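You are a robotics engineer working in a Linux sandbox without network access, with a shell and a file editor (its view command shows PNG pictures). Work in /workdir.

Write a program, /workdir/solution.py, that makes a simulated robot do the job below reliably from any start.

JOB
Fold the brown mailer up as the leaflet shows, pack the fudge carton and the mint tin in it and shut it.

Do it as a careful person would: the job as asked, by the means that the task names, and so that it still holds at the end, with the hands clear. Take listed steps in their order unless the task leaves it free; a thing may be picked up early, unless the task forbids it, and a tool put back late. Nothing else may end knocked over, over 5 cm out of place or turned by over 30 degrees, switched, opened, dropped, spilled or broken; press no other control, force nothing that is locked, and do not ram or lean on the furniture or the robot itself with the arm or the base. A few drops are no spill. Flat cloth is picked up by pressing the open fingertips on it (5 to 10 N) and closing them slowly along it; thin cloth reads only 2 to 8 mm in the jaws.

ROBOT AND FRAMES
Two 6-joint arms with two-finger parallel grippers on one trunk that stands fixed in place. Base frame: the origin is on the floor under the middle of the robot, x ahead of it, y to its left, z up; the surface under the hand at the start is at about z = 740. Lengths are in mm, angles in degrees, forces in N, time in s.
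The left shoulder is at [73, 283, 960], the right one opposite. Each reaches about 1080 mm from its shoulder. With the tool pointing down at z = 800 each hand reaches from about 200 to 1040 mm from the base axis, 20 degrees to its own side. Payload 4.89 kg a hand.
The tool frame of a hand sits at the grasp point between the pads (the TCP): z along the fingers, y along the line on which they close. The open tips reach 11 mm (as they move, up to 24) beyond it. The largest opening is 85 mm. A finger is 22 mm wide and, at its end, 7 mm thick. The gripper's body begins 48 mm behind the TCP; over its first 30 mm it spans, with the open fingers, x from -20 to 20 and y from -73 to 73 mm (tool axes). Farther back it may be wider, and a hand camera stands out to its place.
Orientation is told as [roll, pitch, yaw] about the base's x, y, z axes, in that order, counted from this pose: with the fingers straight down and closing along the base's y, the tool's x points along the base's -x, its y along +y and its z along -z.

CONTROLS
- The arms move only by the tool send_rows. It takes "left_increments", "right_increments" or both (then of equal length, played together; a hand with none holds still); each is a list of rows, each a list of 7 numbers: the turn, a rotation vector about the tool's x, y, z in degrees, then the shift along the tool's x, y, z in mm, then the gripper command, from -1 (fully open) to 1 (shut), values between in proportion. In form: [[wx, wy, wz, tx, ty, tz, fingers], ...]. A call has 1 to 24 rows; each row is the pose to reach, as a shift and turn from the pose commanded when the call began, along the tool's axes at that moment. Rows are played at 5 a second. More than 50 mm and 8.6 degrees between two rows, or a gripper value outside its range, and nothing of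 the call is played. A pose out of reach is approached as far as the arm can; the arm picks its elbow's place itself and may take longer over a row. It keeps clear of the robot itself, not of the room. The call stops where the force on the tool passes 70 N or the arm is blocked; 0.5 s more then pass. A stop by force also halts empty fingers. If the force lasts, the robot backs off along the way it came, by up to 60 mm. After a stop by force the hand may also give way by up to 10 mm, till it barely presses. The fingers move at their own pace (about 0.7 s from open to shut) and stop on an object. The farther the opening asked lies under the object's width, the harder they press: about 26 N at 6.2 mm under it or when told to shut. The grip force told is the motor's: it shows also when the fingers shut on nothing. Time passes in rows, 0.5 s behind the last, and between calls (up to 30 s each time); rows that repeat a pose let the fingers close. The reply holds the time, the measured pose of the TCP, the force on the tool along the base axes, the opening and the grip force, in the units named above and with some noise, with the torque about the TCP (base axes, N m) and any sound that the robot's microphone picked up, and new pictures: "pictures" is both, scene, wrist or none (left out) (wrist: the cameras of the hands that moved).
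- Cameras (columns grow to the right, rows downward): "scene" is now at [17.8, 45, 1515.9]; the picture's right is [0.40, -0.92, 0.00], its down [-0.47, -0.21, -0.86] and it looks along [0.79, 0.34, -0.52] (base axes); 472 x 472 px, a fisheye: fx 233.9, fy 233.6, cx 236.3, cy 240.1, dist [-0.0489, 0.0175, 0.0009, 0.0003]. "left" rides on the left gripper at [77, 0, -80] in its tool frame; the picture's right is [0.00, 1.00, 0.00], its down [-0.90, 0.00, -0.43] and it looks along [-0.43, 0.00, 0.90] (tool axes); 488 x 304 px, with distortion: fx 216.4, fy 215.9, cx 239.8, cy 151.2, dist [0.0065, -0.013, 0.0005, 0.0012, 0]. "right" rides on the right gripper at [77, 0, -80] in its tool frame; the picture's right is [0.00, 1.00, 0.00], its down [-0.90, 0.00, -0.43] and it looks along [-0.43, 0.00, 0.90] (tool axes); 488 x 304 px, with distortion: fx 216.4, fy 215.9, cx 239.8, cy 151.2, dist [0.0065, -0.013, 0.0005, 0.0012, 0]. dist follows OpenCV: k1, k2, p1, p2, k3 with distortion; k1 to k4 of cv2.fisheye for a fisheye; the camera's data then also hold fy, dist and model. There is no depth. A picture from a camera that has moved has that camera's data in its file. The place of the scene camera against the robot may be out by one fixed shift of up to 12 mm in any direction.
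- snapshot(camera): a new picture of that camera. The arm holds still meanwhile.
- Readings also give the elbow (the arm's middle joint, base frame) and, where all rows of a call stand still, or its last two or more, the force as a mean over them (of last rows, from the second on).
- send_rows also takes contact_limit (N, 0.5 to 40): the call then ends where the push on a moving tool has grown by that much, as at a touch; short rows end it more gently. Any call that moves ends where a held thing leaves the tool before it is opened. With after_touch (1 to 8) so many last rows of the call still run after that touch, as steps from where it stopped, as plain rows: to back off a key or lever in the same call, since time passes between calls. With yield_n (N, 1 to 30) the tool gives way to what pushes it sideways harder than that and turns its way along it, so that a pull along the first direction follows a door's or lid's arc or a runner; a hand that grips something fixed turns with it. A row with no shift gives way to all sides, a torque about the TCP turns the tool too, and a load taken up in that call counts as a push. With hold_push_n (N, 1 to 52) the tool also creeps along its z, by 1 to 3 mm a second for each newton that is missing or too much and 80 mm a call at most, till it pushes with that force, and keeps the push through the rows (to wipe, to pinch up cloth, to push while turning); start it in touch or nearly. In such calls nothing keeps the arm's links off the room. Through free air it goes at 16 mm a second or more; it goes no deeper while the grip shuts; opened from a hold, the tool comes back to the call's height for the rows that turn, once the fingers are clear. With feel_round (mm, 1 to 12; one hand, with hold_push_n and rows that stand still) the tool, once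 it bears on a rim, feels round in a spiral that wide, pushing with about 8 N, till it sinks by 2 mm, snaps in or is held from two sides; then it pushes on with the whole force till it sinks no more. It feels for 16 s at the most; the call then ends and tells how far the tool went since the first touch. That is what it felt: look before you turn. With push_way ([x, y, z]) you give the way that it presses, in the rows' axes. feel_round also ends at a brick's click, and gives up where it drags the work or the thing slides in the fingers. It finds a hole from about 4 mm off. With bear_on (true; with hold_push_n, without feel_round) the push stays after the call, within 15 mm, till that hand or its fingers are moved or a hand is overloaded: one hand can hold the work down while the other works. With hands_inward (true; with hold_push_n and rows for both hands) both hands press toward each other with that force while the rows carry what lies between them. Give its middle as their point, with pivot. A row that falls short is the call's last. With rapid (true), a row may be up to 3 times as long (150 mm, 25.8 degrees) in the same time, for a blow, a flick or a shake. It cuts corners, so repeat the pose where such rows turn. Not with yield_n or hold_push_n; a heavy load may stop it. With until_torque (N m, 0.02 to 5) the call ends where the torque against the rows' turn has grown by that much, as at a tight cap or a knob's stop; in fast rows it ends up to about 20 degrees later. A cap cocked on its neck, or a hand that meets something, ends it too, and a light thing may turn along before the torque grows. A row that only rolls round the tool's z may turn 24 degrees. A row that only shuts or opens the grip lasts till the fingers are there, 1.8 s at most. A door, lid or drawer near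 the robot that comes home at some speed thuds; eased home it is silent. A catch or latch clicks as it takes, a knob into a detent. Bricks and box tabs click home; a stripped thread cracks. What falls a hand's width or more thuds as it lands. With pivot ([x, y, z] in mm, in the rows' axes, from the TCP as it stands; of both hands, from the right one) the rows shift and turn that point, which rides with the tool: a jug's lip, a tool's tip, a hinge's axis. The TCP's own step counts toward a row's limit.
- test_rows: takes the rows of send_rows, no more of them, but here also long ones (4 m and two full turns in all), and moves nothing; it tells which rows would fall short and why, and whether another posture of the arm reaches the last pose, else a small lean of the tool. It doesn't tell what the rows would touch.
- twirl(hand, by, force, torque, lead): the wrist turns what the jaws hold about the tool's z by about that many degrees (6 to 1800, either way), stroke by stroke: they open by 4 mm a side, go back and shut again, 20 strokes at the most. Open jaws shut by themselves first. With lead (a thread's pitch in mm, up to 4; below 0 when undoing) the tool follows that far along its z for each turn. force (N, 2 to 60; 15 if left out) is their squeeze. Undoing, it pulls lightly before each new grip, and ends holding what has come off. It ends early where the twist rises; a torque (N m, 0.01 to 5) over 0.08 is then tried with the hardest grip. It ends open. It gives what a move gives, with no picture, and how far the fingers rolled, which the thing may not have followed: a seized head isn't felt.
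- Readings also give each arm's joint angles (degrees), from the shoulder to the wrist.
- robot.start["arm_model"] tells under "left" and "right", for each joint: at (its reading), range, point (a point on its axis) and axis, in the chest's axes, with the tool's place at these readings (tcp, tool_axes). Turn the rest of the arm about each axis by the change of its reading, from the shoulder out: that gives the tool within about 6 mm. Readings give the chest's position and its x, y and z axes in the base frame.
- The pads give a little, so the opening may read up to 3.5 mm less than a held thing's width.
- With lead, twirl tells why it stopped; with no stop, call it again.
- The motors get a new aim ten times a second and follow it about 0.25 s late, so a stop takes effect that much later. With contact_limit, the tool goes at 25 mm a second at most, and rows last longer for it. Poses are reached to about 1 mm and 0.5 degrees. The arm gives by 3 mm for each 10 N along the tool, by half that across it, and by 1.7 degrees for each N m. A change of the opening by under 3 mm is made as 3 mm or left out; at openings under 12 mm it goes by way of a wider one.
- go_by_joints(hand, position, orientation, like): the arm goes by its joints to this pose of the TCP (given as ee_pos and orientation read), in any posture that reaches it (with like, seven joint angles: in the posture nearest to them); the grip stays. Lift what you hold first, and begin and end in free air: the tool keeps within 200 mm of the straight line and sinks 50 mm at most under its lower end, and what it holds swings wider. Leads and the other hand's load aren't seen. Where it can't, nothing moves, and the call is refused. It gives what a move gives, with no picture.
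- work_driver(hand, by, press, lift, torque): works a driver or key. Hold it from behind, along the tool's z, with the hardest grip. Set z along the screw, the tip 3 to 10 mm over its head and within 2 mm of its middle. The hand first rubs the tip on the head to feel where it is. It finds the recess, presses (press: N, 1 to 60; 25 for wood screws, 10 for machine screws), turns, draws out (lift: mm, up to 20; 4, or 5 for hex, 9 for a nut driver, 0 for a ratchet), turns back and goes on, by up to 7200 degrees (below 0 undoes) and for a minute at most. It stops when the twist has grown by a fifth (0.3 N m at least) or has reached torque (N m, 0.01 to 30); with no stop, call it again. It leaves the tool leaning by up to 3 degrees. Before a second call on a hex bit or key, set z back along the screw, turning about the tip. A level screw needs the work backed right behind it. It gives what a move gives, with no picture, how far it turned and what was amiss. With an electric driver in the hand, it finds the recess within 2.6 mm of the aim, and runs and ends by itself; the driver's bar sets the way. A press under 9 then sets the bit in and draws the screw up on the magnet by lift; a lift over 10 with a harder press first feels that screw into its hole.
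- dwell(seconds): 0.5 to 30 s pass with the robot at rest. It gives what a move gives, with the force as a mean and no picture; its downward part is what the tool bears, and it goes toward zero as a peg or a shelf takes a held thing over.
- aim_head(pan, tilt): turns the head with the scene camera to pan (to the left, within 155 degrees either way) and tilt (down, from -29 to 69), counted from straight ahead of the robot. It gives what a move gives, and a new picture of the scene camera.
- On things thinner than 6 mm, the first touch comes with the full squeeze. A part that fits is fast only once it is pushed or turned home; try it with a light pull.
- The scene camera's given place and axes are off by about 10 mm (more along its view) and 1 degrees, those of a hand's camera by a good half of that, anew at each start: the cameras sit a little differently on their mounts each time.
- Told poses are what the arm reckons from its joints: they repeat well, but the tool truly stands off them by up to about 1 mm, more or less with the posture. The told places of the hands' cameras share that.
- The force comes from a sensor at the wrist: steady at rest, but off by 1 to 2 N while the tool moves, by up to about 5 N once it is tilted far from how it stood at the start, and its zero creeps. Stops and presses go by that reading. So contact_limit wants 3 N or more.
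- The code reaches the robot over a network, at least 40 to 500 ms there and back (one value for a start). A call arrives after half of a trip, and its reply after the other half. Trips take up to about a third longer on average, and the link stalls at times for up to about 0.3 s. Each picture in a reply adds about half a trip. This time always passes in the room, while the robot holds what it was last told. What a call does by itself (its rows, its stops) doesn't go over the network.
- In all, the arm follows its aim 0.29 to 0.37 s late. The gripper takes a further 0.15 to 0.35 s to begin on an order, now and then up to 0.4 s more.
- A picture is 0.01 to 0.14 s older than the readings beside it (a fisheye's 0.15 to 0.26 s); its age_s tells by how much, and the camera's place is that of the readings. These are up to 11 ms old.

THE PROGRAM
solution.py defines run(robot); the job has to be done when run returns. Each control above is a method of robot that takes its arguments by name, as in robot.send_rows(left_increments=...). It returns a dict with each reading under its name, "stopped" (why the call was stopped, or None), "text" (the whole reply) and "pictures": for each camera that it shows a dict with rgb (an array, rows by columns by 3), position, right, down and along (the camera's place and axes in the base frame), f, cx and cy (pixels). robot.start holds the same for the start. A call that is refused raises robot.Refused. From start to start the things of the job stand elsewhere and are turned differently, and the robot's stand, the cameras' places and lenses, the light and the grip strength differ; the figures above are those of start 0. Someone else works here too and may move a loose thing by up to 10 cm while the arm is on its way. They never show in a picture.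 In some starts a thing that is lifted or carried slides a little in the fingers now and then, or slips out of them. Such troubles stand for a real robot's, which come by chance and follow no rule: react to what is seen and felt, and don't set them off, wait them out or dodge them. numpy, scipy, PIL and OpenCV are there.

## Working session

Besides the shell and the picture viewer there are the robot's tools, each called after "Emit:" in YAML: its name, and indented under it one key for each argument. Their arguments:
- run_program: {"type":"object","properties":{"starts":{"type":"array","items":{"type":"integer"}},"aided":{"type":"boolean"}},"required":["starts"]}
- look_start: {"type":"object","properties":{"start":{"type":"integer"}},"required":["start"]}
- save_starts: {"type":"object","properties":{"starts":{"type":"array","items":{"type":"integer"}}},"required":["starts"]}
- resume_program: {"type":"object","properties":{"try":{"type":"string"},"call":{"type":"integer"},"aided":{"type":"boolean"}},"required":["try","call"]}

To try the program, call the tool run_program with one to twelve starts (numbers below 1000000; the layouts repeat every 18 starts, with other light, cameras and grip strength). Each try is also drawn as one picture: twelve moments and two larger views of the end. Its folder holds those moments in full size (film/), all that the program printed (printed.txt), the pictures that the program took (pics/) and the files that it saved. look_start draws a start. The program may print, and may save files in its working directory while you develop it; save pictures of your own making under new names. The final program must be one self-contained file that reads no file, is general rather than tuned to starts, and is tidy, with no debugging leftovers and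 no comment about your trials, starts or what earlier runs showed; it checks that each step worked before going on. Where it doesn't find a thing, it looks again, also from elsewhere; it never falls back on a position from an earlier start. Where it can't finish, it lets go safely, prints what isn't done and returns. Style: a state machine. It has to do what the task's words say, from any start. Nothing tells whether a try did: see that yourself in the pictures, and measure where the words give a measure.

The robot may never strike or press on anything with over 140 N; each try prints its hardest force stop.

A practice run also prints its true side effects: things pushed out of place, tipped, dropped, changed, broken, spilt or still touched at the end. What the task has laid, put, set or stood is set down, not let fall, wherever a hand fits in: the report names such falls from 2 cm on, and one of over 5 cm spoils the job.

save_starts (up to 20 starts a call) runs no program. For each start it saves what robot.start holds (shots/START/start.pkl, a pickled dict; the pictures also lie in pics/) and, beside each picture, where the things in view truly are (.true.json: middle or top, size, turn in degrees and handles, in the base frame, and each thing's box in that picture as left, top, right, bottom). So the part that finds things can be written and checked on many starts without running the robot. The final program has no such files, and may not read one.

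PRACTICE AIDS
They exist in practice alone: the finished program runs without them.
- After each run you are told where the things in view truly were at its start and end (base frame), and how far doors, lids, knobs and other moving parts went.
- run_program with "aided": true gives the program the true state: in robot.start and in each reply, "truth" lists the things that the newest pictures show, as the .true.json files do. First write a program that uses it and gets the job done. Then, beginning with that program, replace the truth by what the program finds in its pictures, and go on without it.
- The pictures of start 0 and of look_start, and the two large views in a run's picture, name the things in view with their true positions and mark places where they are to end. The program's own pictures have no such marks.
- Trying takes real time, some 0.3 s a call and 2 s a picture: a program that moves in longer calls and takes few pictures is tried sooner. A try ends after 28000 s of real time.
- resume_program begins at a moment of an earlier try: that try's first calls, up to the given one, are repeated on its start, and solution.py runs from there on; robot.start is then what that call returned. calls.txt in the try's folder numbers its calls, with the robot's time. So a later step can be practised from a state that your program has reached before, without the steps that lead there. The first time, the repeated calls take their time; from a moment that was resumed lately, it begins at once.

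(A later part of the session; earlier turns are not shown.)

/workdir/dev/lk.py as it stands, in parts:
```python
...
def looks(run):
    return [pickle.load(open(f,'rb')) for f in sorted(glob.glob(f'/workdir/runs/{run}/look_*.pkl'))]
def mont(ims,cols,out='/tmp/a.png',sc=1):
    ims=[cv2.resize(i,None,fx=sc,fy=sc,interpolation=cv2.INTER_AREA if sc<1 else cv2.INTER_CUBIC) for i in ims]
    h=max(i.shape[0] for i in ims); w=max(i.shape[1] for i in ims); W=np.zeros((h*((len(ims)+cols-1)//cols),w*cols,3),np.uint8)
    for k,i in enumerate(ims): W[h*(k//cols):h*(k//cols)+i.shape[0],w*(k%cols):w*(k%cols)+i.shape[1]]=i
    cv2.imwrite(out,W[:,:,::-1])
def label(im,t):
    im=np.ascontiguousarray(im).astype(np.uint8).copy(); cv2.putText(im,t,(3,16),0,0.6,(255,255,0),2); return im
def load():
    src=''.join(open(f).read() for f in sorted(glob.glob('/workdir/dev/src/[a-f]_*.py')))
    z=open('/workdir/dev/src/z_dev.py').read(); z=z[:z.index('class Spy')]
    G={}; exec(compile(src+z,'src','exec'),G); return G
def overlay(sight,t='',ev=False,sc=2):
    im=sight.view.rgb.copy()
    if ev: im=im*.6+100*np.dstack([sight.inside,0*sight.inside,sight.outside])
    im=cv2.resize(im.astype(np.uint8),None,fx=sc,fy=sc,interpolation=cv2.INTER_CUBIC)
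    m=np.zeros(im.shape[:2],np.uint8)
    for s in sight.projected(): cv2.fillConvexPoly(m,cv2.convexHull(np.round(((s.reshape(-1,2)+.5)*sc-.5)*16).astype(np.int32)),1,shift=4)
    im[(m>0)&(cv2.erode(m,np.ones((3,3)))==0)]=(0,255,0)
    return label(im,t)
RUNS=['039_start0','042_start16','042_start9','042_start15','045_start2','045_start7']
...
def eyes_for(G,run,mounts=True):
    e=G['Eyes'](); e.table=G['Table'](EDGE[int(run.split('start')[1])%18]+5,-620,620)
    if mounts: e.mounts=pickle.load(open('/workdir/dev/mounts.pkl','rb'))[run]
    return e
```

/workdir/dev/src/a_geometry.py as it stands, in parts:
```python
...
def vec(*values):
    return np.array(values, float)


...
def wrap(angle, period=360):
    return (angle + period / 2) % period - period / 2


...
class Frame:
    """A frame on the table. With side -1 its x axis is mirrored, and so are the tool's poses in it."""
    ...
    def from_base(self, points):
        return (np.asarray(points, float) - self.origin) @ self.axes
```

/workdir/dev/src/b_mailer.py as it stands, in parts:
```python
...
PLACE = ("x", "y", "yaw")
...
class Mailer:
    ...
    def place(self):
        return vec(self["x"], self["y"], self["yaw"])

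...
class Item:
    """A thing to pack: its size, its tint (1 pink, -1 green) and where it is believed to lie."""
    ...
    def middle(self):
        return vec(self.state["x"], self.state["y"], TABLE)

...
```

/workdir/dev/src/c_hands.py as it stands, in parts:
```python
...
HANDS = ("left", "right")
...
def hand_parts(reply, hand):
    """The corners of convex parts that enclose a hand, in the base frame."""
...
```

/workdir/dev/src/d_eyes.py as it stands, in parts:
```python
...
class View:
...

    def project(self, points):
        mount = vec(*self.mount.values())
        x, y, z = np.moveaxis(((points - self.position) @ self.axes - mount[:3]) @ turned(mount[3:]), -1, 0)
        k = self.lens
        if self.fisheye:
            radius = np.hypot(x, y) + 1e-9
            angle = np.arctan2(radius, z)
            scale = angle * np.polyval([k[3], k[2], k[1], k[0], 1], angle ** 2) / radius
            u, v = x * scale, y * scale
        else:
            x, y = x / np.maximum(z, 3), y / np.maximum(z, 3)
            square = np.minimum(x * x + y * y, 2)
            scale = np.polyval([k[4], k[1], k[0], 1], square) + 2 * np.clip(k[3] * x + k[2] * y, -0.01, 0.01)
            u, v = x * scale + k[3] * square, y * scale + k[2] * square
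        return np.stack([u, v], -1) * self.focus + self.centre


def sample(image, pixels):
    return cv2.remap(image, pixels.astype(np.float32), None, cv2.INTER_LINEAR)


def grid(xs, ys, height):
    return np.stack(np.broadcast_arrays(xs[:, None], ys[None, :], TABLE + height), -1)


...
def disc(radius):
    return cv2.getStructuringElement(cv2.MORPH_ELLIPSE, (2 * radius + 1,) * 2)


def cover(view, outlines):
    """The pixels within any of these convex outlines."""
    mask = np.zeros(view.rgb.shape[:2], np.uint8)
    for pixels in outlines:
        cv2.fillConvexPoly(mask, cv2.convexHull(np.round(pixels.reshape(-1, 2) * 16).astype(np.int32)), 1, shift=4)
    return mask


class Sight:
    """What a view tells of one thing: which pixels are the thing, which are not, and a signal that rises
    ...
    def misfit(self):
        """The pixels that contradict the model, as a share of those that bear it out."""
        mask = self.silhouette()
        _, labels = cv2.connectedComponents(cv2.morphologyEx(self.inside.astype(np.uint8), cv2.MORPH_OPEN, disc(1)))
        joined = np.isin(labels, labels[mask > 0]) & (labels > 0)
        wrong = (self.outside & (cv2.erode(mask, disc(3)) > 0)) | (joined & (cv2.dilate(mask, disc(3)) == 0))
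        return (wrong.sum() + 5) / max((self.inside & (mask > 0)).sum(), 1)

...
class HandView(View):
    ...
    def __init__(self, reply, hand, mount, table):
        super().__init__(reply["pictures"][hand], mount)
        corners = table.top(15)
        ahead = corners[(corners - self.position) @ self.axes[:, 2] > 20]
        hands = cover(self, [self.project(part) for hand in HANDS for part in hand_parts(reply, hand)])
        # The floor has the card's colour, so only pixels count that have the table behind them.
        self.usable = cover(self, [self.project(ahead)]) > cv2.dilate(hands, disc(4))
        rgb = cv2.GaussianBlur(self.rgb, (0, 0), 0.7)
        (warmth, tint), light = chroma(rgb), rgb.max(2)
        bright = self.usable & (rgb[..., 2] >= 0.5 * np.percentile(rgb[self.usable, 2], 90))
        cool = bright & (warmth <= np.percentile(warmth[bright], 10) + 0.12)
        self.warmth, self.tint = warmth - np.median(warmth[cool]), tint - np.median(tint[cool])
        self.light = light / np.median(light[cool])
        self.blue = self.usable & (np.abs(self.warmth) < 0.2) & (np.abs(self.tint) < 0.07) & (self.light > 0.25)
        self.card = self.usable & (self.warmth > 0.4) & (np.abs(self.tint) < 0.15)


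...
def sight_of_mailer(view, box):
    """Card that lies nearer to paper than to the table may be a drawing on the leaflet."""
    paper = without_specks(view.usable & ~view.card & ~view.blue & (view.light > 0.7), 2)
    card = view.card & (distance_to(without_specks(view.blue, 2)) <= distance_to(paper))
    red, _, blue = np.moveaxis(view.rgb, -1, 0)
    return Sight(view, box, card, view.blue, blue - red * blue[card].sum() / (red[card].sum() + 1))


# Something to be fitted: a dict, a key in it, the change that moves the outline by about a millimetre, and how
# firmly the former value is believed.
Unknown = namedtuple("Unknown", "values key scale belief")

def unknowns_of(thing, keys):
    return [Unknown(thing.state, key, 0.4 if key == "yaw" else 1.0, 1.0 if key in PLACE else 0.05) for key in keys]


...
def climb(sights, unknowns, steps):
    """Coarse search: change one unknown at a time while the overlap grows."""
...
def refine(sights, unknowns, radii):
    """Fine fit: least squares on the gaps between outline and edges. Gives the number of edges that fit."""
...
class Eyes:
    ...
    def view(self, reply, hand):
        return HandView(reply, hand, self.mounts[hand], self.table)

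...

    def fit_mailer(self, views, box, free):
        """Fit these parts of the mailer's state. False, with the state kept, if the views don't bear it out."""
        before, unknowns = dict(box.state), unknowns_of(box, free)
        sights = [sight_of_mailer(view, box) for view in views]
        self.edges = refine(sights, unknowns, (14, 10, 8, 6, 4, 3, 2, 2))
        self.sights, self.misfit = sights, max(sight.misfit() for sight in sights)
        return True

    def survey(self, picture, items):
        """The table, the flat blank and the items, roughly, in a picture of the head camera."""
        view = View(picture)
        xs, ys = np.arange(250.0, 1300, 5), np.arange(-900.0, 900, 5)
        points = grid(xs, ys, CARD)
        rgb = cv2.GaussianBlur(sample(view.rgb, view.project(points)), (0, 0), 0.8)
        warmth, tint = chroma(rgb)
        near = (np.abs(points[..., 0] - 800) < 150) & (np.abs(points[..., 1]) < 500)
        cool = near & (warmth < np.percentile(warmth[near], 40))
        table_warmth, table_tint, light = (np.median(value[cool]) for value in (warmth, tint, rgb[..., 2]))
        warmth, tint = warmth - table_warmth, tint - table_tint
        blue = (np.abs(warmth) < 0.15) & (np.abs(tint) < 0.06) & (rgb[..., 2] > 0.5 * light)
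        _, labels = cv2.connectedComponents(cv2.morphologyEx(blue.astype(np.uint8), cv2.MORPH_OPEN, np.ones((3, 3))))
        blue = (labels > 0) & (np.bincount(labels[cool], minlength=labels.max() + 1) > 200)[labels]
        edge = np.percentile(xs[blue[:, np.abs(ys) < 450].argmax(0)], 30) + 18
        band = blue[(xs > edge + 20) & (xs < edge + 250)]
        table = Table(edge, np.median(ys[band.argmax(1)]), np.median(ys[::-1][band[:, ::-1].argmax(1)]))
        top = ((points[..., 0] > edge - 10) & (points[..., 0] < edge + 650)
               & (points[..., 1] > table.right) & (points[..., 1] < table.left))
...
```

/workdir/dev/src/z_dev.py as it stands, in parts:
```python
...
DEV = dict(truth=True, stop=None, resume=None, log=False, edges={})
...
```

```bash
cd /workdir/dev && cat src/z_dev.py bd lk.py tc.py tm.py
```

```text
# ======================================================================================== DEV OVERLAY
import pickle, base64, time, traceback
np.set_printoptions(precision=1, suppress=True, linewidth=200)
DEV = dict(truth=True, stop=None, resume=None, log=False, edges={})
#CONFIG
TRUE_NAMES = {'front wall': 'front', 'back wall': 'back', 'lid': 'lid', 'tuck flap': 'flap'}
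for _w, _s in (('right', 1), ('left', -1)):
    for _a, _b in (('front ear', 'front ear'), ('back ear', 'back ear'), ('outer wall', 'outer'), ('wall top', 'ridge'), ('inner wall', 'inner'), ('lid wing', 'wing')):
        TRUE_NAMES[_w + ' ' + _a] = (_b, _s)
def short(k): return k[:2] if isinstance(k, str) else 'RL'[k[1] < 0] + ''.join(w[0] for w in k[0].split()).upper()
def fake(robot): return type(robot).__name__ == 'Fake'
def things(T): return {t['name'].replace('brown mailer ', ''): t for t in (T.get('things', T) if isinstance(T, dict) else T or [])}
def true_state(D):
    S = {TRUE_NAMES[n]: t['now'] for n, t in D.items() if n in TRUE_NAMES and 'now' in t}
    m = D.get('brown mailer')
    if m:
        yaw = m['yaw']; A = []
        if m['tilt'] < 3:
            for n, v in (('tuck flap', None), ('back wall', None), ('front wall', None)):
                if n in D and 'axis' in D[n]:
                    A.append(wrap(np.degrees(np.arctan2(D[n]['axis'][1], D[n]['axis'][0])) - yaw, 180))
        S.update(x=m['centre'][0], y=m['centre'][1], yaw=yaw + (np.clip(np.mean(A), -.5, .5) if A else 0))
    return S
class Spy:
    def __init__(s, robot): s.r = robot; s.n = 0; s.start = robot.start; s.Refused = robot.Refused; s.last = robot.start
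    def __getattr__(s, name):
        f = getattr(s.r, name)
        def g(**k):
            r = f(**k); s.n += 1; s.last = r
            ex = [l[:25] + l[62:150] if 'reach' in l else l[:90] for l in r['text'].split('\n') if l.startswith('heard') or 'short' in l or 'reach' in l]
            st = r.get('stopped')
            if ex or st and 'left the tool' not in st and 'as was asked' not in st: print('   [%d]' % s.n, (st or '')[:90], *ex)
            return r
        return g
JOB = None
def truth_now():
    if fake(JOB.robot.r): return {}
    return things(JOB.robot.snapshot(camera='scene').get('truth'))
def show(tag='', D=None):
    if fake(JOB.robot.r): return
    D = truth_now() if D is None else D; S = true_state(D); o = []
    if 'x' in S and JOB.box: o.append('d%s %.1f t%d' % (JOB.frame.from_base((S['x'], S['y'], 740))[:2], wrap(S['yaw'] - JOB.box['yaw']), D['brown mailer']['tilt']))
    o += ['%s=%.0f' % (short(k), v) for k, v in S.items() if k not in PLACE and abs(v) > 3.5 and not (abs(v - 90) < 2.5 and JOB.box and JOB.box[k] in (88, 90, 92) and 'inner wall' in str(JOB.done))]
    for it in (JOB.carton, JOB.tin):
        t = D.get(it.name)
        if t and JOB.box and norm(vec(*t['centre']) - JOB.frame.origin) < 120: o.append('%s%s %.0f' % (it.name[0], JOB.box.frame().from_base(t['centre']), wrap(t['yaw'] - JOB.box['yaw'], 180)))
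    print('  T[%d] %s' % (JOB.robot.n, tag), *o)
def hands_log(tag=''):
    H = JOB.hands; f = JOB.frame if JOB.box else ROOM
    if not fake(JOB.robot.r): print('  H[%d] %s' % (JOB.robot.n, tag), *['%s%s e%s F%s g%.1f' % (h[0].upper(), H.aim(h, f, True).tip, H.aim(h, f, True).tip - H.aim(h, f).tip, H.force(h, f), H.opening(h)) for h in HANDS if H.aim(h, f).tip[2] < 200])
RECORDS = []
def record(kind, views, **k):
    if fake(JOB.robot.r): return
    RECORDS.append(0); D = {}
    for v in views: D.update(things(getattr(v, 'truth', None)))
    pickle.dump(dict(kind=kind, n=JOB.robot.n, state=JOB.now, side=JOB.side, replies=[v.dev for v in views], truth=D, **k), open('look_%03d.pkl' % JOB.robot.n, 'wb'))
    return D
class DevView: pass
class DevTable:
    def __init__(s, edge): s.edge = edge
    def spots(s): return [vec(x, y, TABLE) for x in np.arange(s.edge + 90, s.edge + 330, 20) for y in np.arange(-500, 501, 20)]
RealEyes = Eyes
class Eyes(RealEyes):
    def view(self, reply, hand):
        v = DevView() if DEV['truth'] or fake(JOB.robot.r) else RealEyes.view(self, reply, hand)
        v.truth = reply.get('truth'); v.dev = ({k: x for k, x in reply.items() if k not in ('text', 'truth')}, hand)
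        return v
    def survey(self, picture, items):
        if fake(JOB.robot.r): D = things(JOB.robot.r.layout)
        else:
            D = things(JOB.robot.last.get('truth')); pickle.dump(dict(kind='survey', picture=picture, truth=D), open('look_%03d.pkl' % JOB.robot.n, 'wb'))
        if not DEV['truth'] and not fake(JOB.robot.r): return RealEyes.survey(self, picture, items)
        S = true_state(D)
        for it in items: t = D[it.name]; it.state.update(x=t['centre'][0], y=t['centre'][1], yaw=t['yaw'])
        table = DevTable(JOB.robot.r.edge) if fake(JOB.robot.r) else RealEyes.survey(self, picture, [Item(i.name, i.size, i.tint) for i in items])[0]
        return table, Mailer(S['x'], S['y'], S['yaw'])
    def calibrate(self, views, box):
        record('calibrate', views, before=dict(box.state))
        return True if DEV['truth'] or fake(JOB.robot.r) else RealEyes.calibrate(self, views, box)
    def fit_mailer(self, views, box, free, **k):
        if fake(JOB.robot.r): return True
        D = record('mailer', views, before=dict(box.state), free=free, k=k, mounts=getattr(self, 'mounts', None), items=[(dict(i.state), i.foot) for i in (JOB.carton, JOB.tin)])
        if not DEV['truth']:
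            t = time.process_time(); ok = RealEyes.fit_mailer(self, views, box, free, **k); S = true_state(D)
            print('  fit[%d]' % JOB.robot.n, ok, *['%s=%.1f(%+.1f)' % (short(k), box[k], wrap(box[k] - S[k]) if k in S else np.nan) for k in free], '%.1fs' % (time.process_time() - t))
            return ok
        D2 = truth_now(); D2.update(D); show('look', D2); S = true_state(D2)
        box.state.update({k: S[k] for k in free if k in S})
        return True
    def fit_item(self, views, item, *a, **k):
        if fake(JOB.robot.r): return True
        D = record('item', views, before=dict(item.state), name=item.name, foot=item.foot, mounts=getattr(self, 'mounts', None), box=dict(JOB.box.state)); t = D.get(item.name)
        if not DEV['truth']:
            ok = RealEyes.fit_item(self, views, item, *a, **k)
            print('  item[%d]' % JOB.robot.n, item.name, ok, vec(*item.state.values()), t and (vec(*item.state.values())[:2] - t['centre'][:2], round(wrap(item.state['yaw'] - t['yaw'], 180), 1), t['tilt']))
            return ok
        t = t or truth_now().get(item.name)
        if t: print('  item[%d]' % JOB.robot.n, item.name, t['centre'], t['yaw'], t['tilt'], 'moved', vec(*t['centre'])[:2] - item.middle()[:2]); item.state.update(x=t['centre'][0], y=t['centre'][1], yaw=t['yaw'])
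        return bool(t)
def freeze(o):
    if isinstance(o, (Mailer, Item, Eyes, DevTable, Hands)) or type(o).__name__ == 'Table': return ('obj', type(o).__name__, {k: freeze(v) for k, v in vars(o).items() if k not in ('robot', 'reply')})
    return o
def thaw(o):
    if isinstance(o, tuple) and len(o) == 3 and isinstance(o[0], str) and o[0] == 'obj':
        x = object.__new__(globals()[o[1]]); vars(x).update({k: thaw(v) for k, v in o[2].items()}); return x
    return o
_move = Hands.move
def move(self, frame, paths, *a, **k):
    r = _move(self, frame, paths, *a, **k)
    if JOB.now in DEV.get('trace', ()): hands_log(str(r)); show()
    return r
Hands.move = move
RealJob = Job
class Job(RealJob):
    def step(self, state):
        self.now = state
        if state == DEV['stop'] or (state, self.side) == DEV['stop']: return None
        print('== %s %+d call %d t=%.0f' % (state, self.side, self.robot.n, self.hands.reply['time']))
        if not fake(self.robot.r):
            pickle.dump((state, self.robot.n, {k: freeze(v) for k, v in vars(self).items() if k not in ('robot', 'load')}), open('state_%03d.pkl' % self.robot.n, 'wb'))
        return RealJob.step(self, state)
    def wait(self, seconds):
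        RealJob.wait(self, seconds)
        if DEV['log']: hands_log('wait'); show('wait')
    def pinch(self, hand, *a, **k):
        ok = RealJob.pinch(self, hand, *a, **k)
        if DEV['log']: hands_log('pinch')
        return ok or fake(self.robot.r)
    def press(self, *a, **k):
        ok = RealJob.press(self, *a, **k)
        if DEV['log']: hands_log('press')
        return ok or fake(self.robot.r)
def run(robot):
    global JOB
    JOB = Job(Spy(robot)); state = 'survey'
    if DEV['resume']:
        state, JOB.robot.n, saved = pickle.loads(base64.b64decode(DEV['resume']))
        for k, v in saved.items():
            x = thaw(v)
            if k in ('hands', 'eyes'): vars(getattr(JOB, k)).update(vars(x))
            else: setattr(JOB, k, x)
        JOB.tries.clear()
    try: JOB.run(state)
    except Exception: traceback.print_exc(file=__import__('sys').stdout)
    print('END call', JOB.robot.n, 't', JOB.hands.reply['time'])
    if JOB.box and JOB.robot.start.get('truth') is not None: show('end')
#!/usr/bin/env python3
"""bd [final] [key=value ...] [resume=RUN:CALL] [patch=file.py]"""
import sys,glob,base64,py_compile,pickle
src=''.join(open(f).read() for f in sorted(glob.glob('/workdir/dev/src/[a-f]_*.py')))
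if 'final' not in sys.argv:
    cfg={}; extra=''
    for a in sys.argv[1:]:
        k,v=a.split('=',1)
        if k=='resume':
            r,c=v.split(':'); f=glob.glob(f'/workdir/runs/{r}*/**/state_{int(c):03d}.pkl',recursive=True)[0]
            cfg[k]=base64.b64encode(open(f,'rb').read()).decode(); print('resume',f,pickle.load(open(f,'rb'))[:2])
        elif k=='patch': extra+=open(v).read()
        else:
            try: cfg[k]=eval(v)
            except NameError: cfg[k]=v
    src+=open('/workdir/dev/src/z_dev.py').read().replace('#CONFIG',f'DEV.update({cfg!r})')+extra
open('/workdir/solution.py','w').write(src); py_compile.compile('/workdir/solution.py',doraise=True)
import glob,pickle,numpy as np,cv2
def looks(run):
    return [pickle.load(open(f,'rb')) for f in sorted(glob.glob(f'/workdir/runs/{run}/look_*.pkl'))]
def mont(ims,cols,out='/tmp/a.png',sc=1):
    ims=[cv2.resize(i,None,fx=sc,fy=sc,interpolation=cv2.INTER_AREA if sc<1 else cv2.INTER_CUBIC) for i in ims]
    h=max(i.shape[0] for i in ims); w=max(i.shape[1] for i in ims); W=np.zeros((h*((len(ims)+cols-1)//cols),w*cols,3),np.uint8)
    for k,i in enumerate(ims): W[h*(k//cols):h*(k//cols)+i.shape[0],w*(k%cols):w*(k%cols)+i.shape[1]]=i
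    cv2.imwrite(out,W[:,:,::-1])
def label(im,t):
    im=np.ascontiguousarray(im).astype(np.uint8).copy(); cv2.putText(im,t,(3,16),0,0.6,(255,255,0),2); return im
def load():
    src=''.join(open(f).read() for f in sorted(glob.glob('/workdir/dev/src/[a-f]_*.py')))
    z=open('/workdir/dev/src/z_dev.py').read(); z=z[:z.index('class Spy')]
    G={}; exec(compile(src+z,'src','exec'),G); return G
def overlay(sight,t='',ev=False,sc=2):
    im=sight.view.rgb.copy()
    if ev: im=im*.6+100*np.dstack([sight.inside,0*sight.inside,sight.outside])
    im=cv2.resize(im.astype(np.uint8),None,fx=sc,fy=sc,interpolation=cv2.INTER_CUBIC)
    m=np.zeros(im.shape[:2],np.uint8)
    for s in sight.projected(): cv2.fillConvexPoly(m,cv2.convexHull(np.round(((s.reshape(-1,2)+.5)*sc-.5)*16).astype(np.int32)),1,shift=4)
    im[(m>0)&(cv2.erode(m,np.ones((3,3)))==0)]=(0,255,0)
    return label(im,t)
RUNS=['039_start0','042_start16','042_start9','042_start15','045_start2','045_start7']
EDGE={0:512,16:612,9:412,15:612,2:562,7:462}
def eyes_for(G,run,mounts=True):
    e=G['Eyes'](); e.table=G['Table'](EDGE[int(run.split('start')[1])%18]+5,-620,620)
    if mounts: e.mounts=pickle.load(open('/workdir/dev/mounts.pkl','rb'))[run]
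    return e
from lk import *; import time,pickle,sys
globals().update(load()); M={}; ims=[]
for run in RUNS:
    eyes=eyes_for(globals(),run,False); L=looks(run); C=[i for i,l in enumerate(L) if l['kind']=='calibrate']; l=L[C[0]]
    S=true_state(l['truth']); box=Mailer(S['x']+5,S['y']-4,S['yaw']+1); t=time.time()
    views=[eyes.view(*r) for i in C+[C[-1]+1] for r in L[i]['replies']]; ok=eyes.calibrate(views,box)
    sights=[sight_of_mailer(v,box) for v in views]; g=[s.match(3)() for s in sights]
    print(run,ok,[vec(*m.values()) for m in eyes.mounts.values()],box.place()-vec(S['x'],S['y'],S['yaw']),[round(float(np.sqrt(np.mean(x**2))),2) for x in g],'%.1fs'%(time.time()-t))
    M[run]=eyes.mounts
M['041_start0']=M['039_start0']; pickle.dump(M,open('mounts.pkl','wb'))
from lk import *; import time,pickle,sys
from collections import defaultdict
globals().update(load()); ims=[]; ST=defaultdict(list)
show=[a for a in sys.argv[1:] if ':' in a]
for run in RUNS[1:]+['041_start0']:
    s0=run.split('start')[1]
    eyes=eyes_for(globals(),run)
    for l in looks(run):
        if l['kind']!='mailer' or show and f"{s0}:{l['n']}" not in show: continue
        S=true_state(l['truth']); box=Mailer(0,0,0); box.state.update(l['before']); t=time.time(); free=l['free']
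        if l['state']=='inner_wall': free=[k for k in free if k!='back']; box['back']=89
        if l['state']=='wing': free=[k for k in free if k!='flap']; box['flap']=0
        views=[eyes.view(*r) for r in l['replies']]; ok=eyes.fit_mailer(views,box,free)
        E={k:wrap(box[k]-S[k]) for k in free if k in S}
        for k,e in E.items(): ST[short(k)].append(e)
        ST['edges'].append(eyes.edges)
        if not show and ok and all(abs(e)<(2 if k in('x','y') else 1 if k=='yaw' else 3 if k in('back','lid','front') else 7) for k,e in E.items()) and eyes.misfit<.015: continue
        print(f"{s0}:{l['n']}",l['state'][:8],ok and '' ,'%.3f'%eyes.misfit,eyes.edges,*['%s%+.1f'%(short(k),E[k]) if k in S else '%s=%.0f'%(short(k),box[k]) for k in free])
        if show: ims+=[overlay(s,f"{l['n']}",ev='ev' in sys.argv) for s in eyes.sights]
print(*['%s %.1f~%.1f'%(k,np.mean(v),np.std(v)) for k,v in ST.items()],min(ST['edges']),sep='; ')
if ims: mont(ims,3,sc=.65)
```

```bash
cd /workdir/dev && python3 - <<'E'
import re
p='src/d_eyes.py'; s=open(p).read()
s=s.replace('''        ahead = corners[(corners - self.position) @ self.axes[:, 2] > 20]
        hands = cover(self, [self.project(part) for hand in HANDS for part in hand_parts(reply, hand)])
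''','''        ahead = corners[self.depth(corners) > 20]
        hands = cover(self, [self.project(part) for each in HANDS for part in hand_parts(reply, each)
                             if self.depth(part).min() > 3])
''')
s=s.replace('''    def project(self, points):
        mount =''','''    def depth(self, points):
        return (points - self.position) @ self.axes[:, 2]

    def project(self, points):
        mount =''')
open(p,'w').write(s)
E
time python3 tc.py && time python3 tm.py
```

```text
039_start0 True [array([ 6.6, -6.7,  7.7, -0.2,  0.7, -0.7]), array([-2.4, -4. , -7.3, -0.4,  0.6, -0.1])] [-0.3  0.7  0.4] [0.53, 0.68, 0.56, 0.63, 0.56, 0.66, 0.65, 0.58, 0.55, 0.47] 1.7s
042_start16 True [array([ -2. ,   2.2, -12.5,   0.9,   0.3,  -0.4]), array([ 3. , -0.6,  4.6,  0.5,  0.5,  0.2])] [0.4 0.3 0.3] [0.59, 0.67, 0.58, 0.62, 0.55, 0.62, 0.64, 0.81, 0.5, 0.55] 1.7s
042_start9 True [array([ 0.7,  7.7, -8.2, -0. ,  0.4, -0.7]), array([-3.7, -1.1,  6.9, -0.3,  0.3, -0.7])] [-0.4  0.8  0.6] [0.59, 0.79, 0.65, 0.79, 0.66, 0.78, 0.68, 0.71, 0.57, 0.71] 1.6s
042_start15 True [array([ 8.4,  2.9,  2.9, -0.3,  0.2, -0.6]), array([ 5.8, -1.1,  5.7, -0.3,  0.1,  0.3])] [ 0.6 -0.6  0.2] [0.48, 0.58, 0.56, 0.57, 0.53, 0.72, 0.59, 0.67, 0.51, 0.54] 1.5s
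045_start2 True [array([-0.7, -2. , -5.9,  0.1,  0. , -0.2]), array([-1. ,  4.4, -5.3,  0.5,  0.5, -0.1])] [ 0.5 -1.1  0.1] [0.56, 0.68, 0.56, 0.69, 0.58, 0.7, 0.58, 0.63, 0.55, 0.51] 1.5s
045_start7 True [array([ 5.7,  9.9, 12.2, -0.6,  0.5, -0.5]), array([-2.8,  1.9, -2.2,  0.1, -0.3, -0.8])] [-0.3  0.6  0.5] [0.51, 0.54, 0.55, 0.62, 0.63, 0.66, 0.54, 0.62, 0.59, 0.46] 1.6s
16:14 line_up  0.185 53 x+30.7 y-13.5 ya+10.7
16:142 straight  0.000 147 x-0.7 y+1.4 ya+0.4 ba-0.3 li+0.4 RBE+9.1
16:215 inner_wa  0.001 111 x-2.6 y+1.5 ya+0.5 li+2.9 RO=89
9:14 line_up  0.206 46 x-35.9 y+5.5 ya+11.7
9:23 line_up  0.003 319 x-2.3 y+0.5 ya+1.2
9:110 ears  0.000 143 x-0.2 y-0.3 ya+0.4 ba-1.6 li+3.1 RFE+0.1 RBE-3.0
9:136 straight  0.000 143 x-0.4 y-0.8 ya+0.7 ba-0.5 li+0.5 LBE+8.9
9:206 inner_wa  0.000 108 x-0.8 y-0.1 ya+0.3 li+3.3 LO=90
15:52 line_up  0.102 62 x-26.9 y-13.2 ya-3.0
15:61 line_up  0.003 227 x-2.8 y+0.3 ya-0.9
15:165 straight  0.000 129 x+0.4 y-0.0 ya-0.0 ba-0.4 li+0.4 RBE+8.2
2:127 straight  0.000 155 x-0.2 y-1.2 ya+0.0 ba-0.2 li+0.4 RBE+7.7
7:159 straight  0.000 148 x-0.2 y-0.9 ya+0.9 ba-0.6 li+0.5 LBE+7.8
7:229 inner_wa  0.001 98 x-0.4 y-1.0 ya+0.3 li+3.2 LO=89
x -0.1~4.6; y -0.1~1.8; ya 0.5~1.3; edges 171.1~62.9; fr 0.2~0.9; ba -0.6~0.5; li 0.9~0.9; LFE 0.9~0.7; LBE -0.9~6.0; RFE 0.1~0.6; RBE 0.2~6.4; RW -2.1~1.7; fl -1.6~1.2; LW -3.7~2.0; 46
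real	0m10.644s
user	0m9.901s
sys	0m0.353s

real	0m13.286s
user	0m13.193s
sys	0m0.276s
```

```bash
cd /workdir/dev && cat > ti0.py <<'E'
from lk import *
globals().update(load()); ims=[]
for run in RUNS[1:]+['041_start0']:
    s0=run.split('start')[1]; seen=set()
    for l in looks(run):
        if l['kind']!='item': continue
        r,h=l['replies'][0]; z=r[h+'_ee_pos'][2]-740
        key=(l['name'],l['foot']>0,z>100)
        if key in seen or (l['foot']>0 and l['name'][0]=='f') : continue
        seen.add(key)
        ims.append(label(r['pictures'][h]['rgb'],f"{s0}:{l['n']} {l['name'][0]}"))
print(len(ims)); mont(ims,5,sc=.66)
E
python3 ti0.py
```

```text
30
```

View /tmp/a.png

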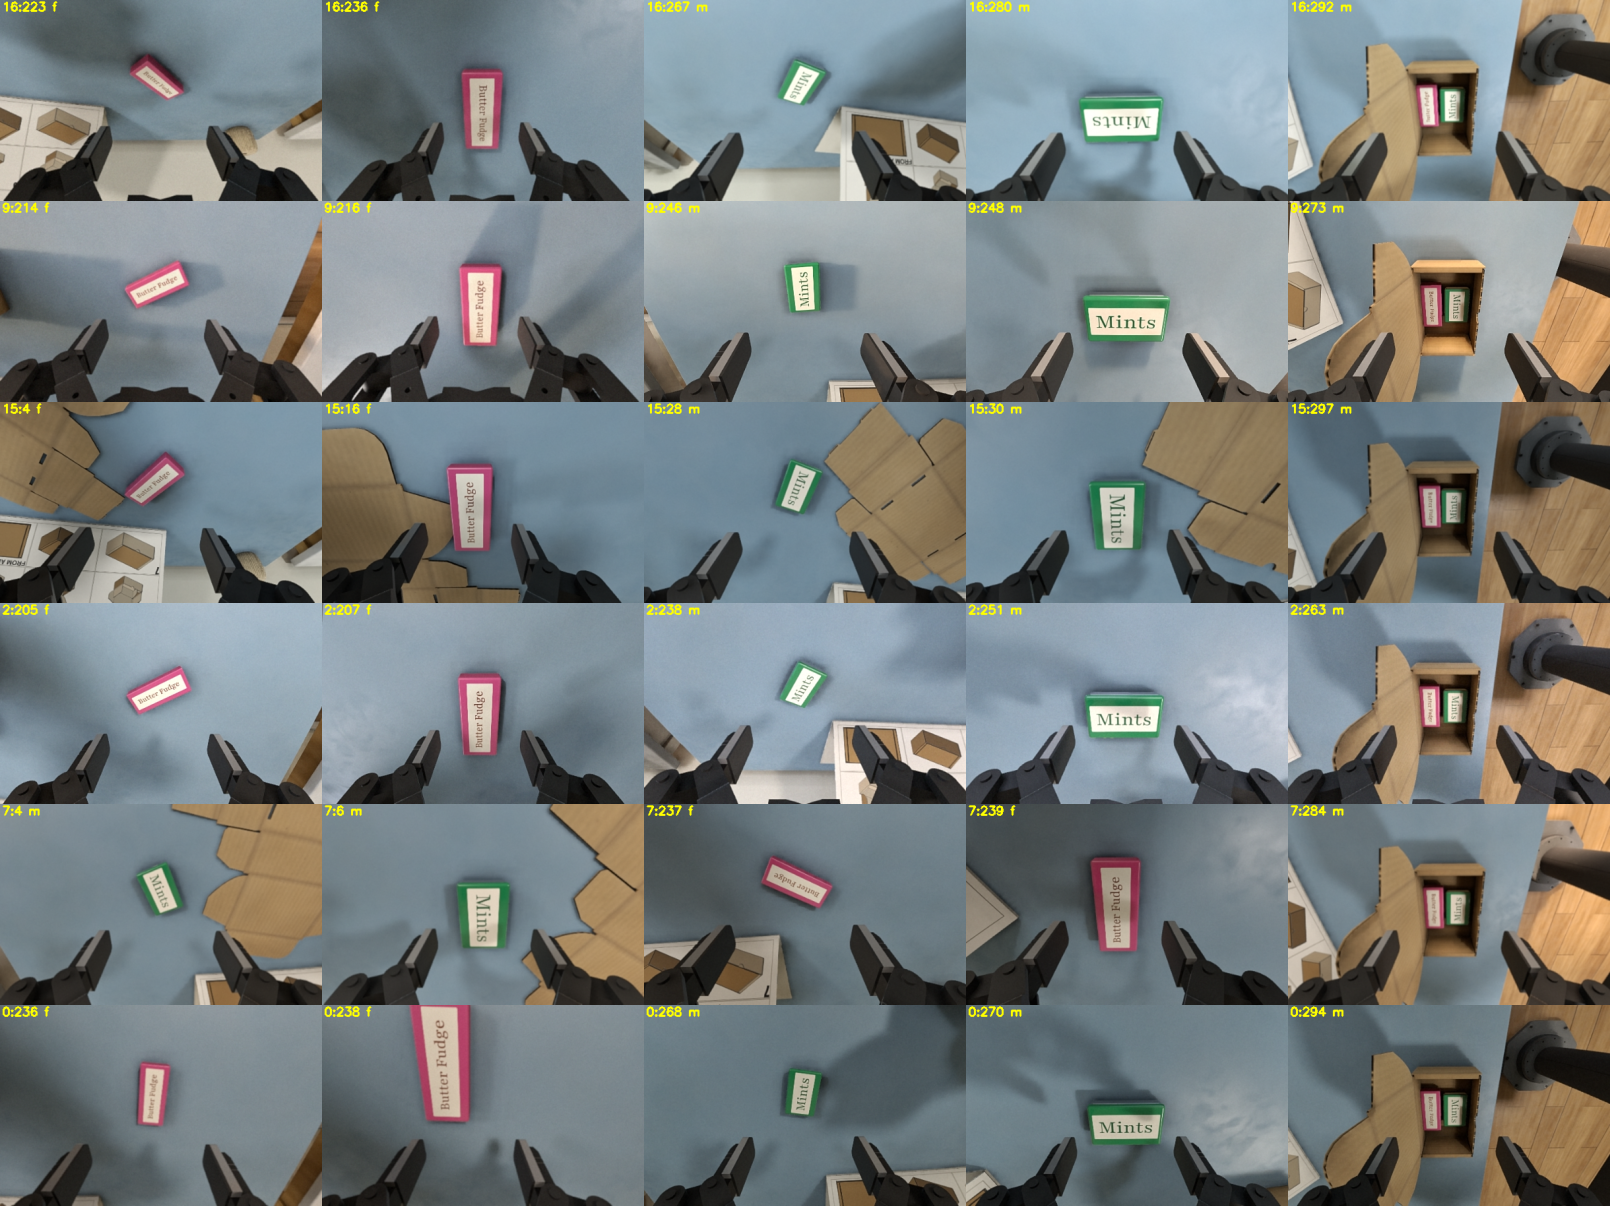

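```bash
cd /workdir/dev && python3 - <<'E'
p='src/d_eyes.py'; s=open(p).read()
a=s.index('    def fit_mailer(self'); b=s.index('    def survey(self')
s=s[:a]+'''    def fit_mailer(self, views, box, free):
        """Fit these parts of the mailer's state. False, with the state kept, if the views don't bear it out."""
        sights, before = [sight_of_mailer(view, box) for view in views], dict(box.state)
        for steps in ((), (24, 10, 4)):
            climb(sights, unknowns_of(box, free), steps)
            edges = refine(sights, unknowns_of(box, free), (14, 10, 8, 6, 4, 3, 2, 2))
            self.edges, self.sights, self.misfit = edges, sights, max(sight.misfit() for sight in sights)  #DEV
            if edges > 60 and max(sight.misfit() for sight in sights) < 0.03:
                return True
            box.state.update(before)
        return False

    def fit_item(self, view, item):
        """Find an item near its believed place. True if its outline fits; if not, its place is only rough."""
        sight = sight_of_item(view, item)
        points = grid(*(item.state[key] + np.arange(-300.0, 300, 2) for key in "xy"), item.foot + item.size[2] / 2)
        patch = (sample(sight.evidence, view.project(points)) > 0) & (view.depth(points) > 20)
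        if patch.sum() < 100:
            return False
        middle, (length, width), yaw = cv2.minAreaRect(points[patch, :2].astype(np.float32))
        item.state.update(x=middle[0], y=middle[1], yaw=yaw + 90 * (length < width))
        edges = refine([sight], unknowns_of(item, PLACE, 0.05), (12, 8, 6, 4, 3, 3))
        self.edges, self.sights, self.misfit = edges, [sight], sight.misfit()  #DEV
        return edges > 20 and sight.misfit() < 0.06

'''+s[b:]
s=s.replace('''# Something to be fitted''','''def sight_of_item(view, item):
    """The item is the largest patch of its tint, with the label that this encloses."""
    strength = item.tint * view.tint
    tinted = cv2.morphologyEx((view.usable & (strength > 0.14)).astype(np.uint8), cv2.MORPH_CLOSE, disc(3))
    outlines = cv2.findContours(tinted, cv2.RETR_EXTERNAL, cv2.CHAIN_APPROX_SIMPLE)[0]
    patch = cover(view, sorted(outlines, key=cv2.contourArea)[-1:]) > 0
    return Sight(view, item, patch, view.usable & ~patch, -strength.clip(0, 0.4))


# Something to be fitted''')
s=s.replace('''def unknowns_of(thing, keys):
    return [Unknown(thing.state, key, 0.4 if key == "yaw" else 1.0, 1.0 if key in PLACE else 0.05) for key in keys]''','''def unknowns_of(thing, keys, belief=1.0):
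    return [Unknown(thing.state, key, 0.4 if key == "yaw" else 1.0, belief if key in PLACE else 0.05) for key in keys]''')
open(p,'w').write(s)
E
cat > ti.py <<'E'
from lk import *; import time,pickle,sys
globals().update(load()); ims=[]; ST=[]
show=[a for a in sys.argv[1:] if ':' in a]
for run in RUNS[1:]+['041_start0']:
    s0=run.split('start')[1]; eyes=eyes_for(globals(),run)
    for l in looks(run):
        if l['kind']!='item' or show and f"{s0}:{l['n']}" not in show: continue
        it=Item("fudge carton", (95, 40, 18), 1) if l['name'][0]=='f' else Item("mint tin", (76, 49, 18), -1)
        it.state.update(l['before']); it.foot=l['foot']; t=l['truth'].get(it.name)
        ok=eyes.fit_item(eyes.view(*l['replies'][0]),it); r,h=l['replies'][0]
        e=Frame(0,0,t['yaw']).from_base(it.middle()-vec(*t['centre'][:2],0))[:2]
        print(f"{s0}:{l['n']}",it.name[0],int(r[h+'_ee_pos'][2]-740),ok and '',e,'%.1f'%wrap(it.state['yaw']-t['yaw'],180),eyes.edges,'%.3f'%eyes.misfit,end=' | ')
        if show: ims+=[overlay(s,f"{l['n']}",ev='ev' in sys.argv) for s in eyes.sights]
    print()
if ims: mont(ims,3,sc=.65)
E
python3 ti.py; python3 tm.py
```

```text
16:223 f 138  [-1.5  0.7] 0.6 44 0.002 | 16:234 f 139  [-0.8 -0. ] 0.3 45 0.001 | 16:236 f 59  [-0.4 -0.2] 0.2 43 0.001 | 16:248 f 199 False [ 0.1 -1.2] 1.4 13 0.063 | 16:260 f 199 False [ 0.9 -1.6] 0.5 39 0.096 | 16:267 m 139 False [5.1 2.7] -0.4 20 0.030 | 16:278 m 139  [-0.8  0.9] -0.2 35 0.001 | 16:280 m 54 False [-2.2  7.3] 0.3 20 0.077 | 16:292 m 199  [-5.2 -1. ] 0.5 31 0.002 | 
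9:214 f 138  [-0.2  0.1] 0.2 45 0.001 | 9:216 f 60  [ 0.1 -0.3] 0.3 44 0.001 | 9:227 f 199  [-0.7  0.9] 0.7 24 0.003 | 9:239 f 199 False [-1.   0.8] 0.5 38 0.076 | 9:246 m 139  [-2.6 -0.7] -0.2 32 0.001 | 9:248 m 54 False [-0.4 -7.6] -0.2 21 0.080 | 9:259 m 140  [-4.3 -0.9] -0.3 32 0.002 | 9:261 m 54  [ 0.6 -0.6] -0.1 24 0.009 | 9:273 m 199  [ 5.3 -0.9] 0.8 33 0.002 | 
15:4 f 139  [-0.6 -0.3] -0.5 46 0.001 | 15:11 f 139  [ 0.3 -0.5] -0.1 46 0.001 | 15:14 f 140  [ 0.6 -0.3] -0.1 46 0.001 | 15:16 f 60  [-0.  -0.4] -0.1 43 0.001 | 15:25 f 139  [-0.6  0.3] -0.2 46 0.001 | 15:28 m 139  [ 2.  -0.3] -0.9 34 0.001 | 15:30 m 57  [4.6 0.4] -0.8 29 0.032 | 15:39 m 140  [ 2.1 -0. ] -0.3 31 0.001 | 15:250 f 138  [-0.4  0.2] -0.2 45 0.001 | 15:252 f 59  [-1.   0.1] 0.3 42 0.001 | 15:264 f 198 False [-1.5  1.7] 2.0 25 0.067 | 15:276 f 199 False [-1.  -0.7] 0.6 36 0.109 | 15:283 m 139  [2.3 0.2] -0.4 31 0.001 | 15:285 m 54 False [-0.6  5.5] -0.3 20 0.082 | 15:297 m 200  [-4.   0.3] 0.5 36 0.002 | 
2:205 f 139  [-1.2 -0.6] -0.2 45 0.001 | 2:207 f 59  [-1.8  0.1] 0.0 43 0.001 | 2:219 f 199 False [-2.2  0.6] 1.5 18 0.052 | 2:231 f 199 False [-1.2  0.8] -0.7 41 0.063 | 2:238 m 139  [-4.7 -1.5] -1.0 21 0.020 | 2:249 m 138  [-0.2  0.3] -1.0 34 0.001 | 2:251 m 53 False [ 0.5 -4.9] -0.3 20 0.069 | 2:263 m 199  [ 3.9 -0.4] 0.8 35 0.003 | 
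7:4 m 139  [ 1.9 -0.9] 1.0 38 0.001 | 7:6 m 57  [ 4.7 -0.9] 0.5 29 0.025 | 7:15 m 139  [ 3.  -0.3] 0.1 35 0.001 | 7:237 f 139  [-0.   1.3] 0.7 45 0.001 | 7:239 f 59  [-0.5  0.7] 0.7 43 0.001 | 7:251 f 199 False [-1.3  0.2] 2.5 14 0.143 | 7:263 f 198 False [-1.7 -0.4] 0.4 38 0.139 | 7:270 m 138  [ 3.1 -0.4] 0.1 34 0.001 | 7:272 m 53 False [0.3 6.7] 0.6 26 0.075 | 7:284 m 199  [-4.2 -0.3] 0.5 36 0.003 | 
0:236 f 139  [0.3 0.1] -0.2 46 0.001 | 0:238 f 60  [0.8 0.9] -0.0 37 0.000 | 0:250 f 200 False [-1.8 -0.5] 1.5 13 0.119 | 0:262 f 199 False [-1.9  0.2] -0.2 39 0.103 | 0:268 m 140  [-2.1  0.3] -0.0 33 0.002 | 0:270 m 54 False [ 0.7 -8.2] 0.4 26 0.072 | 0:280 m 140  [-5.1 -0.7] -0.3 32 0.020 | 0:282 m 55 False [-0.  -8.2] 0.4 22 0.067 | 0:294 m 200  [5.9 0.2] 0.5 37 0.003 | 
16:142 straight  0.000 147 x-0.7 y+1.4 ya+0.4 ba-0.3 li+0.4 RBE+9.1
16:215 inner_wa  0.001 111 x-2.6 y+1.5 ya+0.5 li+2.9 RO=89
9:23 line_up  0.003 319 x-2.3 y+0.5 ya+1.2
9:110 ears  0.000 143 x-0.2 y-0.3 ya+0.4 ba-1.6 li+3.1 RFE+0.1 RBE-3.0
9:136 straight  0.000 143 x-0.4 y-0.8 ya+0.7 ba-0.5 li+0.5 LBE+8.9
9:206 inner_wa  0.000 108 x-0.8 y-0.1 ya+0.3 li+3.3 LO=90
15:61 line_up  0.003 227 x-2.8 y+0.3 ya-0.9
15:165 straight  0.000 129 x+0.4 y-0.0 ya-0.0 ba-0.4 li+0.4 RBE+8.2
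2:127 straight  0.000 155 x-0.2 y-1.2 ya+0.0 ba-0.2 li+0.4 RBE+7.7
7:159 straight  0.000 148 x-0.2 y-0.9 ya+0.9 ba-0.6 li+0.5 LBE+7.8
7:229 inner_wa  0.001 98 x-0.4 y-1.0 ya+0.3 li+3.2 LO=89
x 0.2~0.8; y 0.1~0.8; ya 0.4~0.3; edges 175.7~63.0; fr 0.2~0.9; ba -0.6~0.5; li 0.9~0.9; LFE 0.9~0.7; LBE -0.9~6.0; RFE 0.1~0.6; RBE 0.2~6.4; RW -2.1~1.7; fl -1.6~1.2; LW -3.7~2.0; 89
```

```bash
cd /workdir/dev && python3 ti.py 0:270 0:262 7:251 15:30 9:273 9:261 > /dev/null; python3 - <<'E'
from lk import *
for l in looks('041_start0'):
    if l['kind']=='item' and l['n'] in (238,270,294): print(l['truth'][l['name']])
im=cv2.imread('/tmp/a.png'); h,w=im.shape[0]//2,im.shape[1]//3
mont([im[h*(k//3):h*(k//3)+h,w*(k%3):w*(k%3)+w][90:320,170:470,::-1] for k in range(6)],3,sc=1.7)
E
```

```text
{'name': 'fudge carton', 'centre': [685.0, 336.0, 749.0], 'size': [95.0, 40.0, 18.0], 'yaw': 174.0, 'tilt': 0, 'foot_top_z': [740.0, 758.0]}
{'name': 'mint tin', 'centre': [812.0, -246.0, 749.0], 'size': [76.0, 49.0, 18.0], 'yaw': 172.0, 'tilt': 0, 'foot_top_z': [740.0, 758.0]}
{'name': 'mint tin', 'centre': [603.0, 1.0, 752.0], 'size': [76.0, 49.0, 18.0], 'yaw': 90.0, 'tilt': 0, 'foot_top_z': [743.0, 761.0]}
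```

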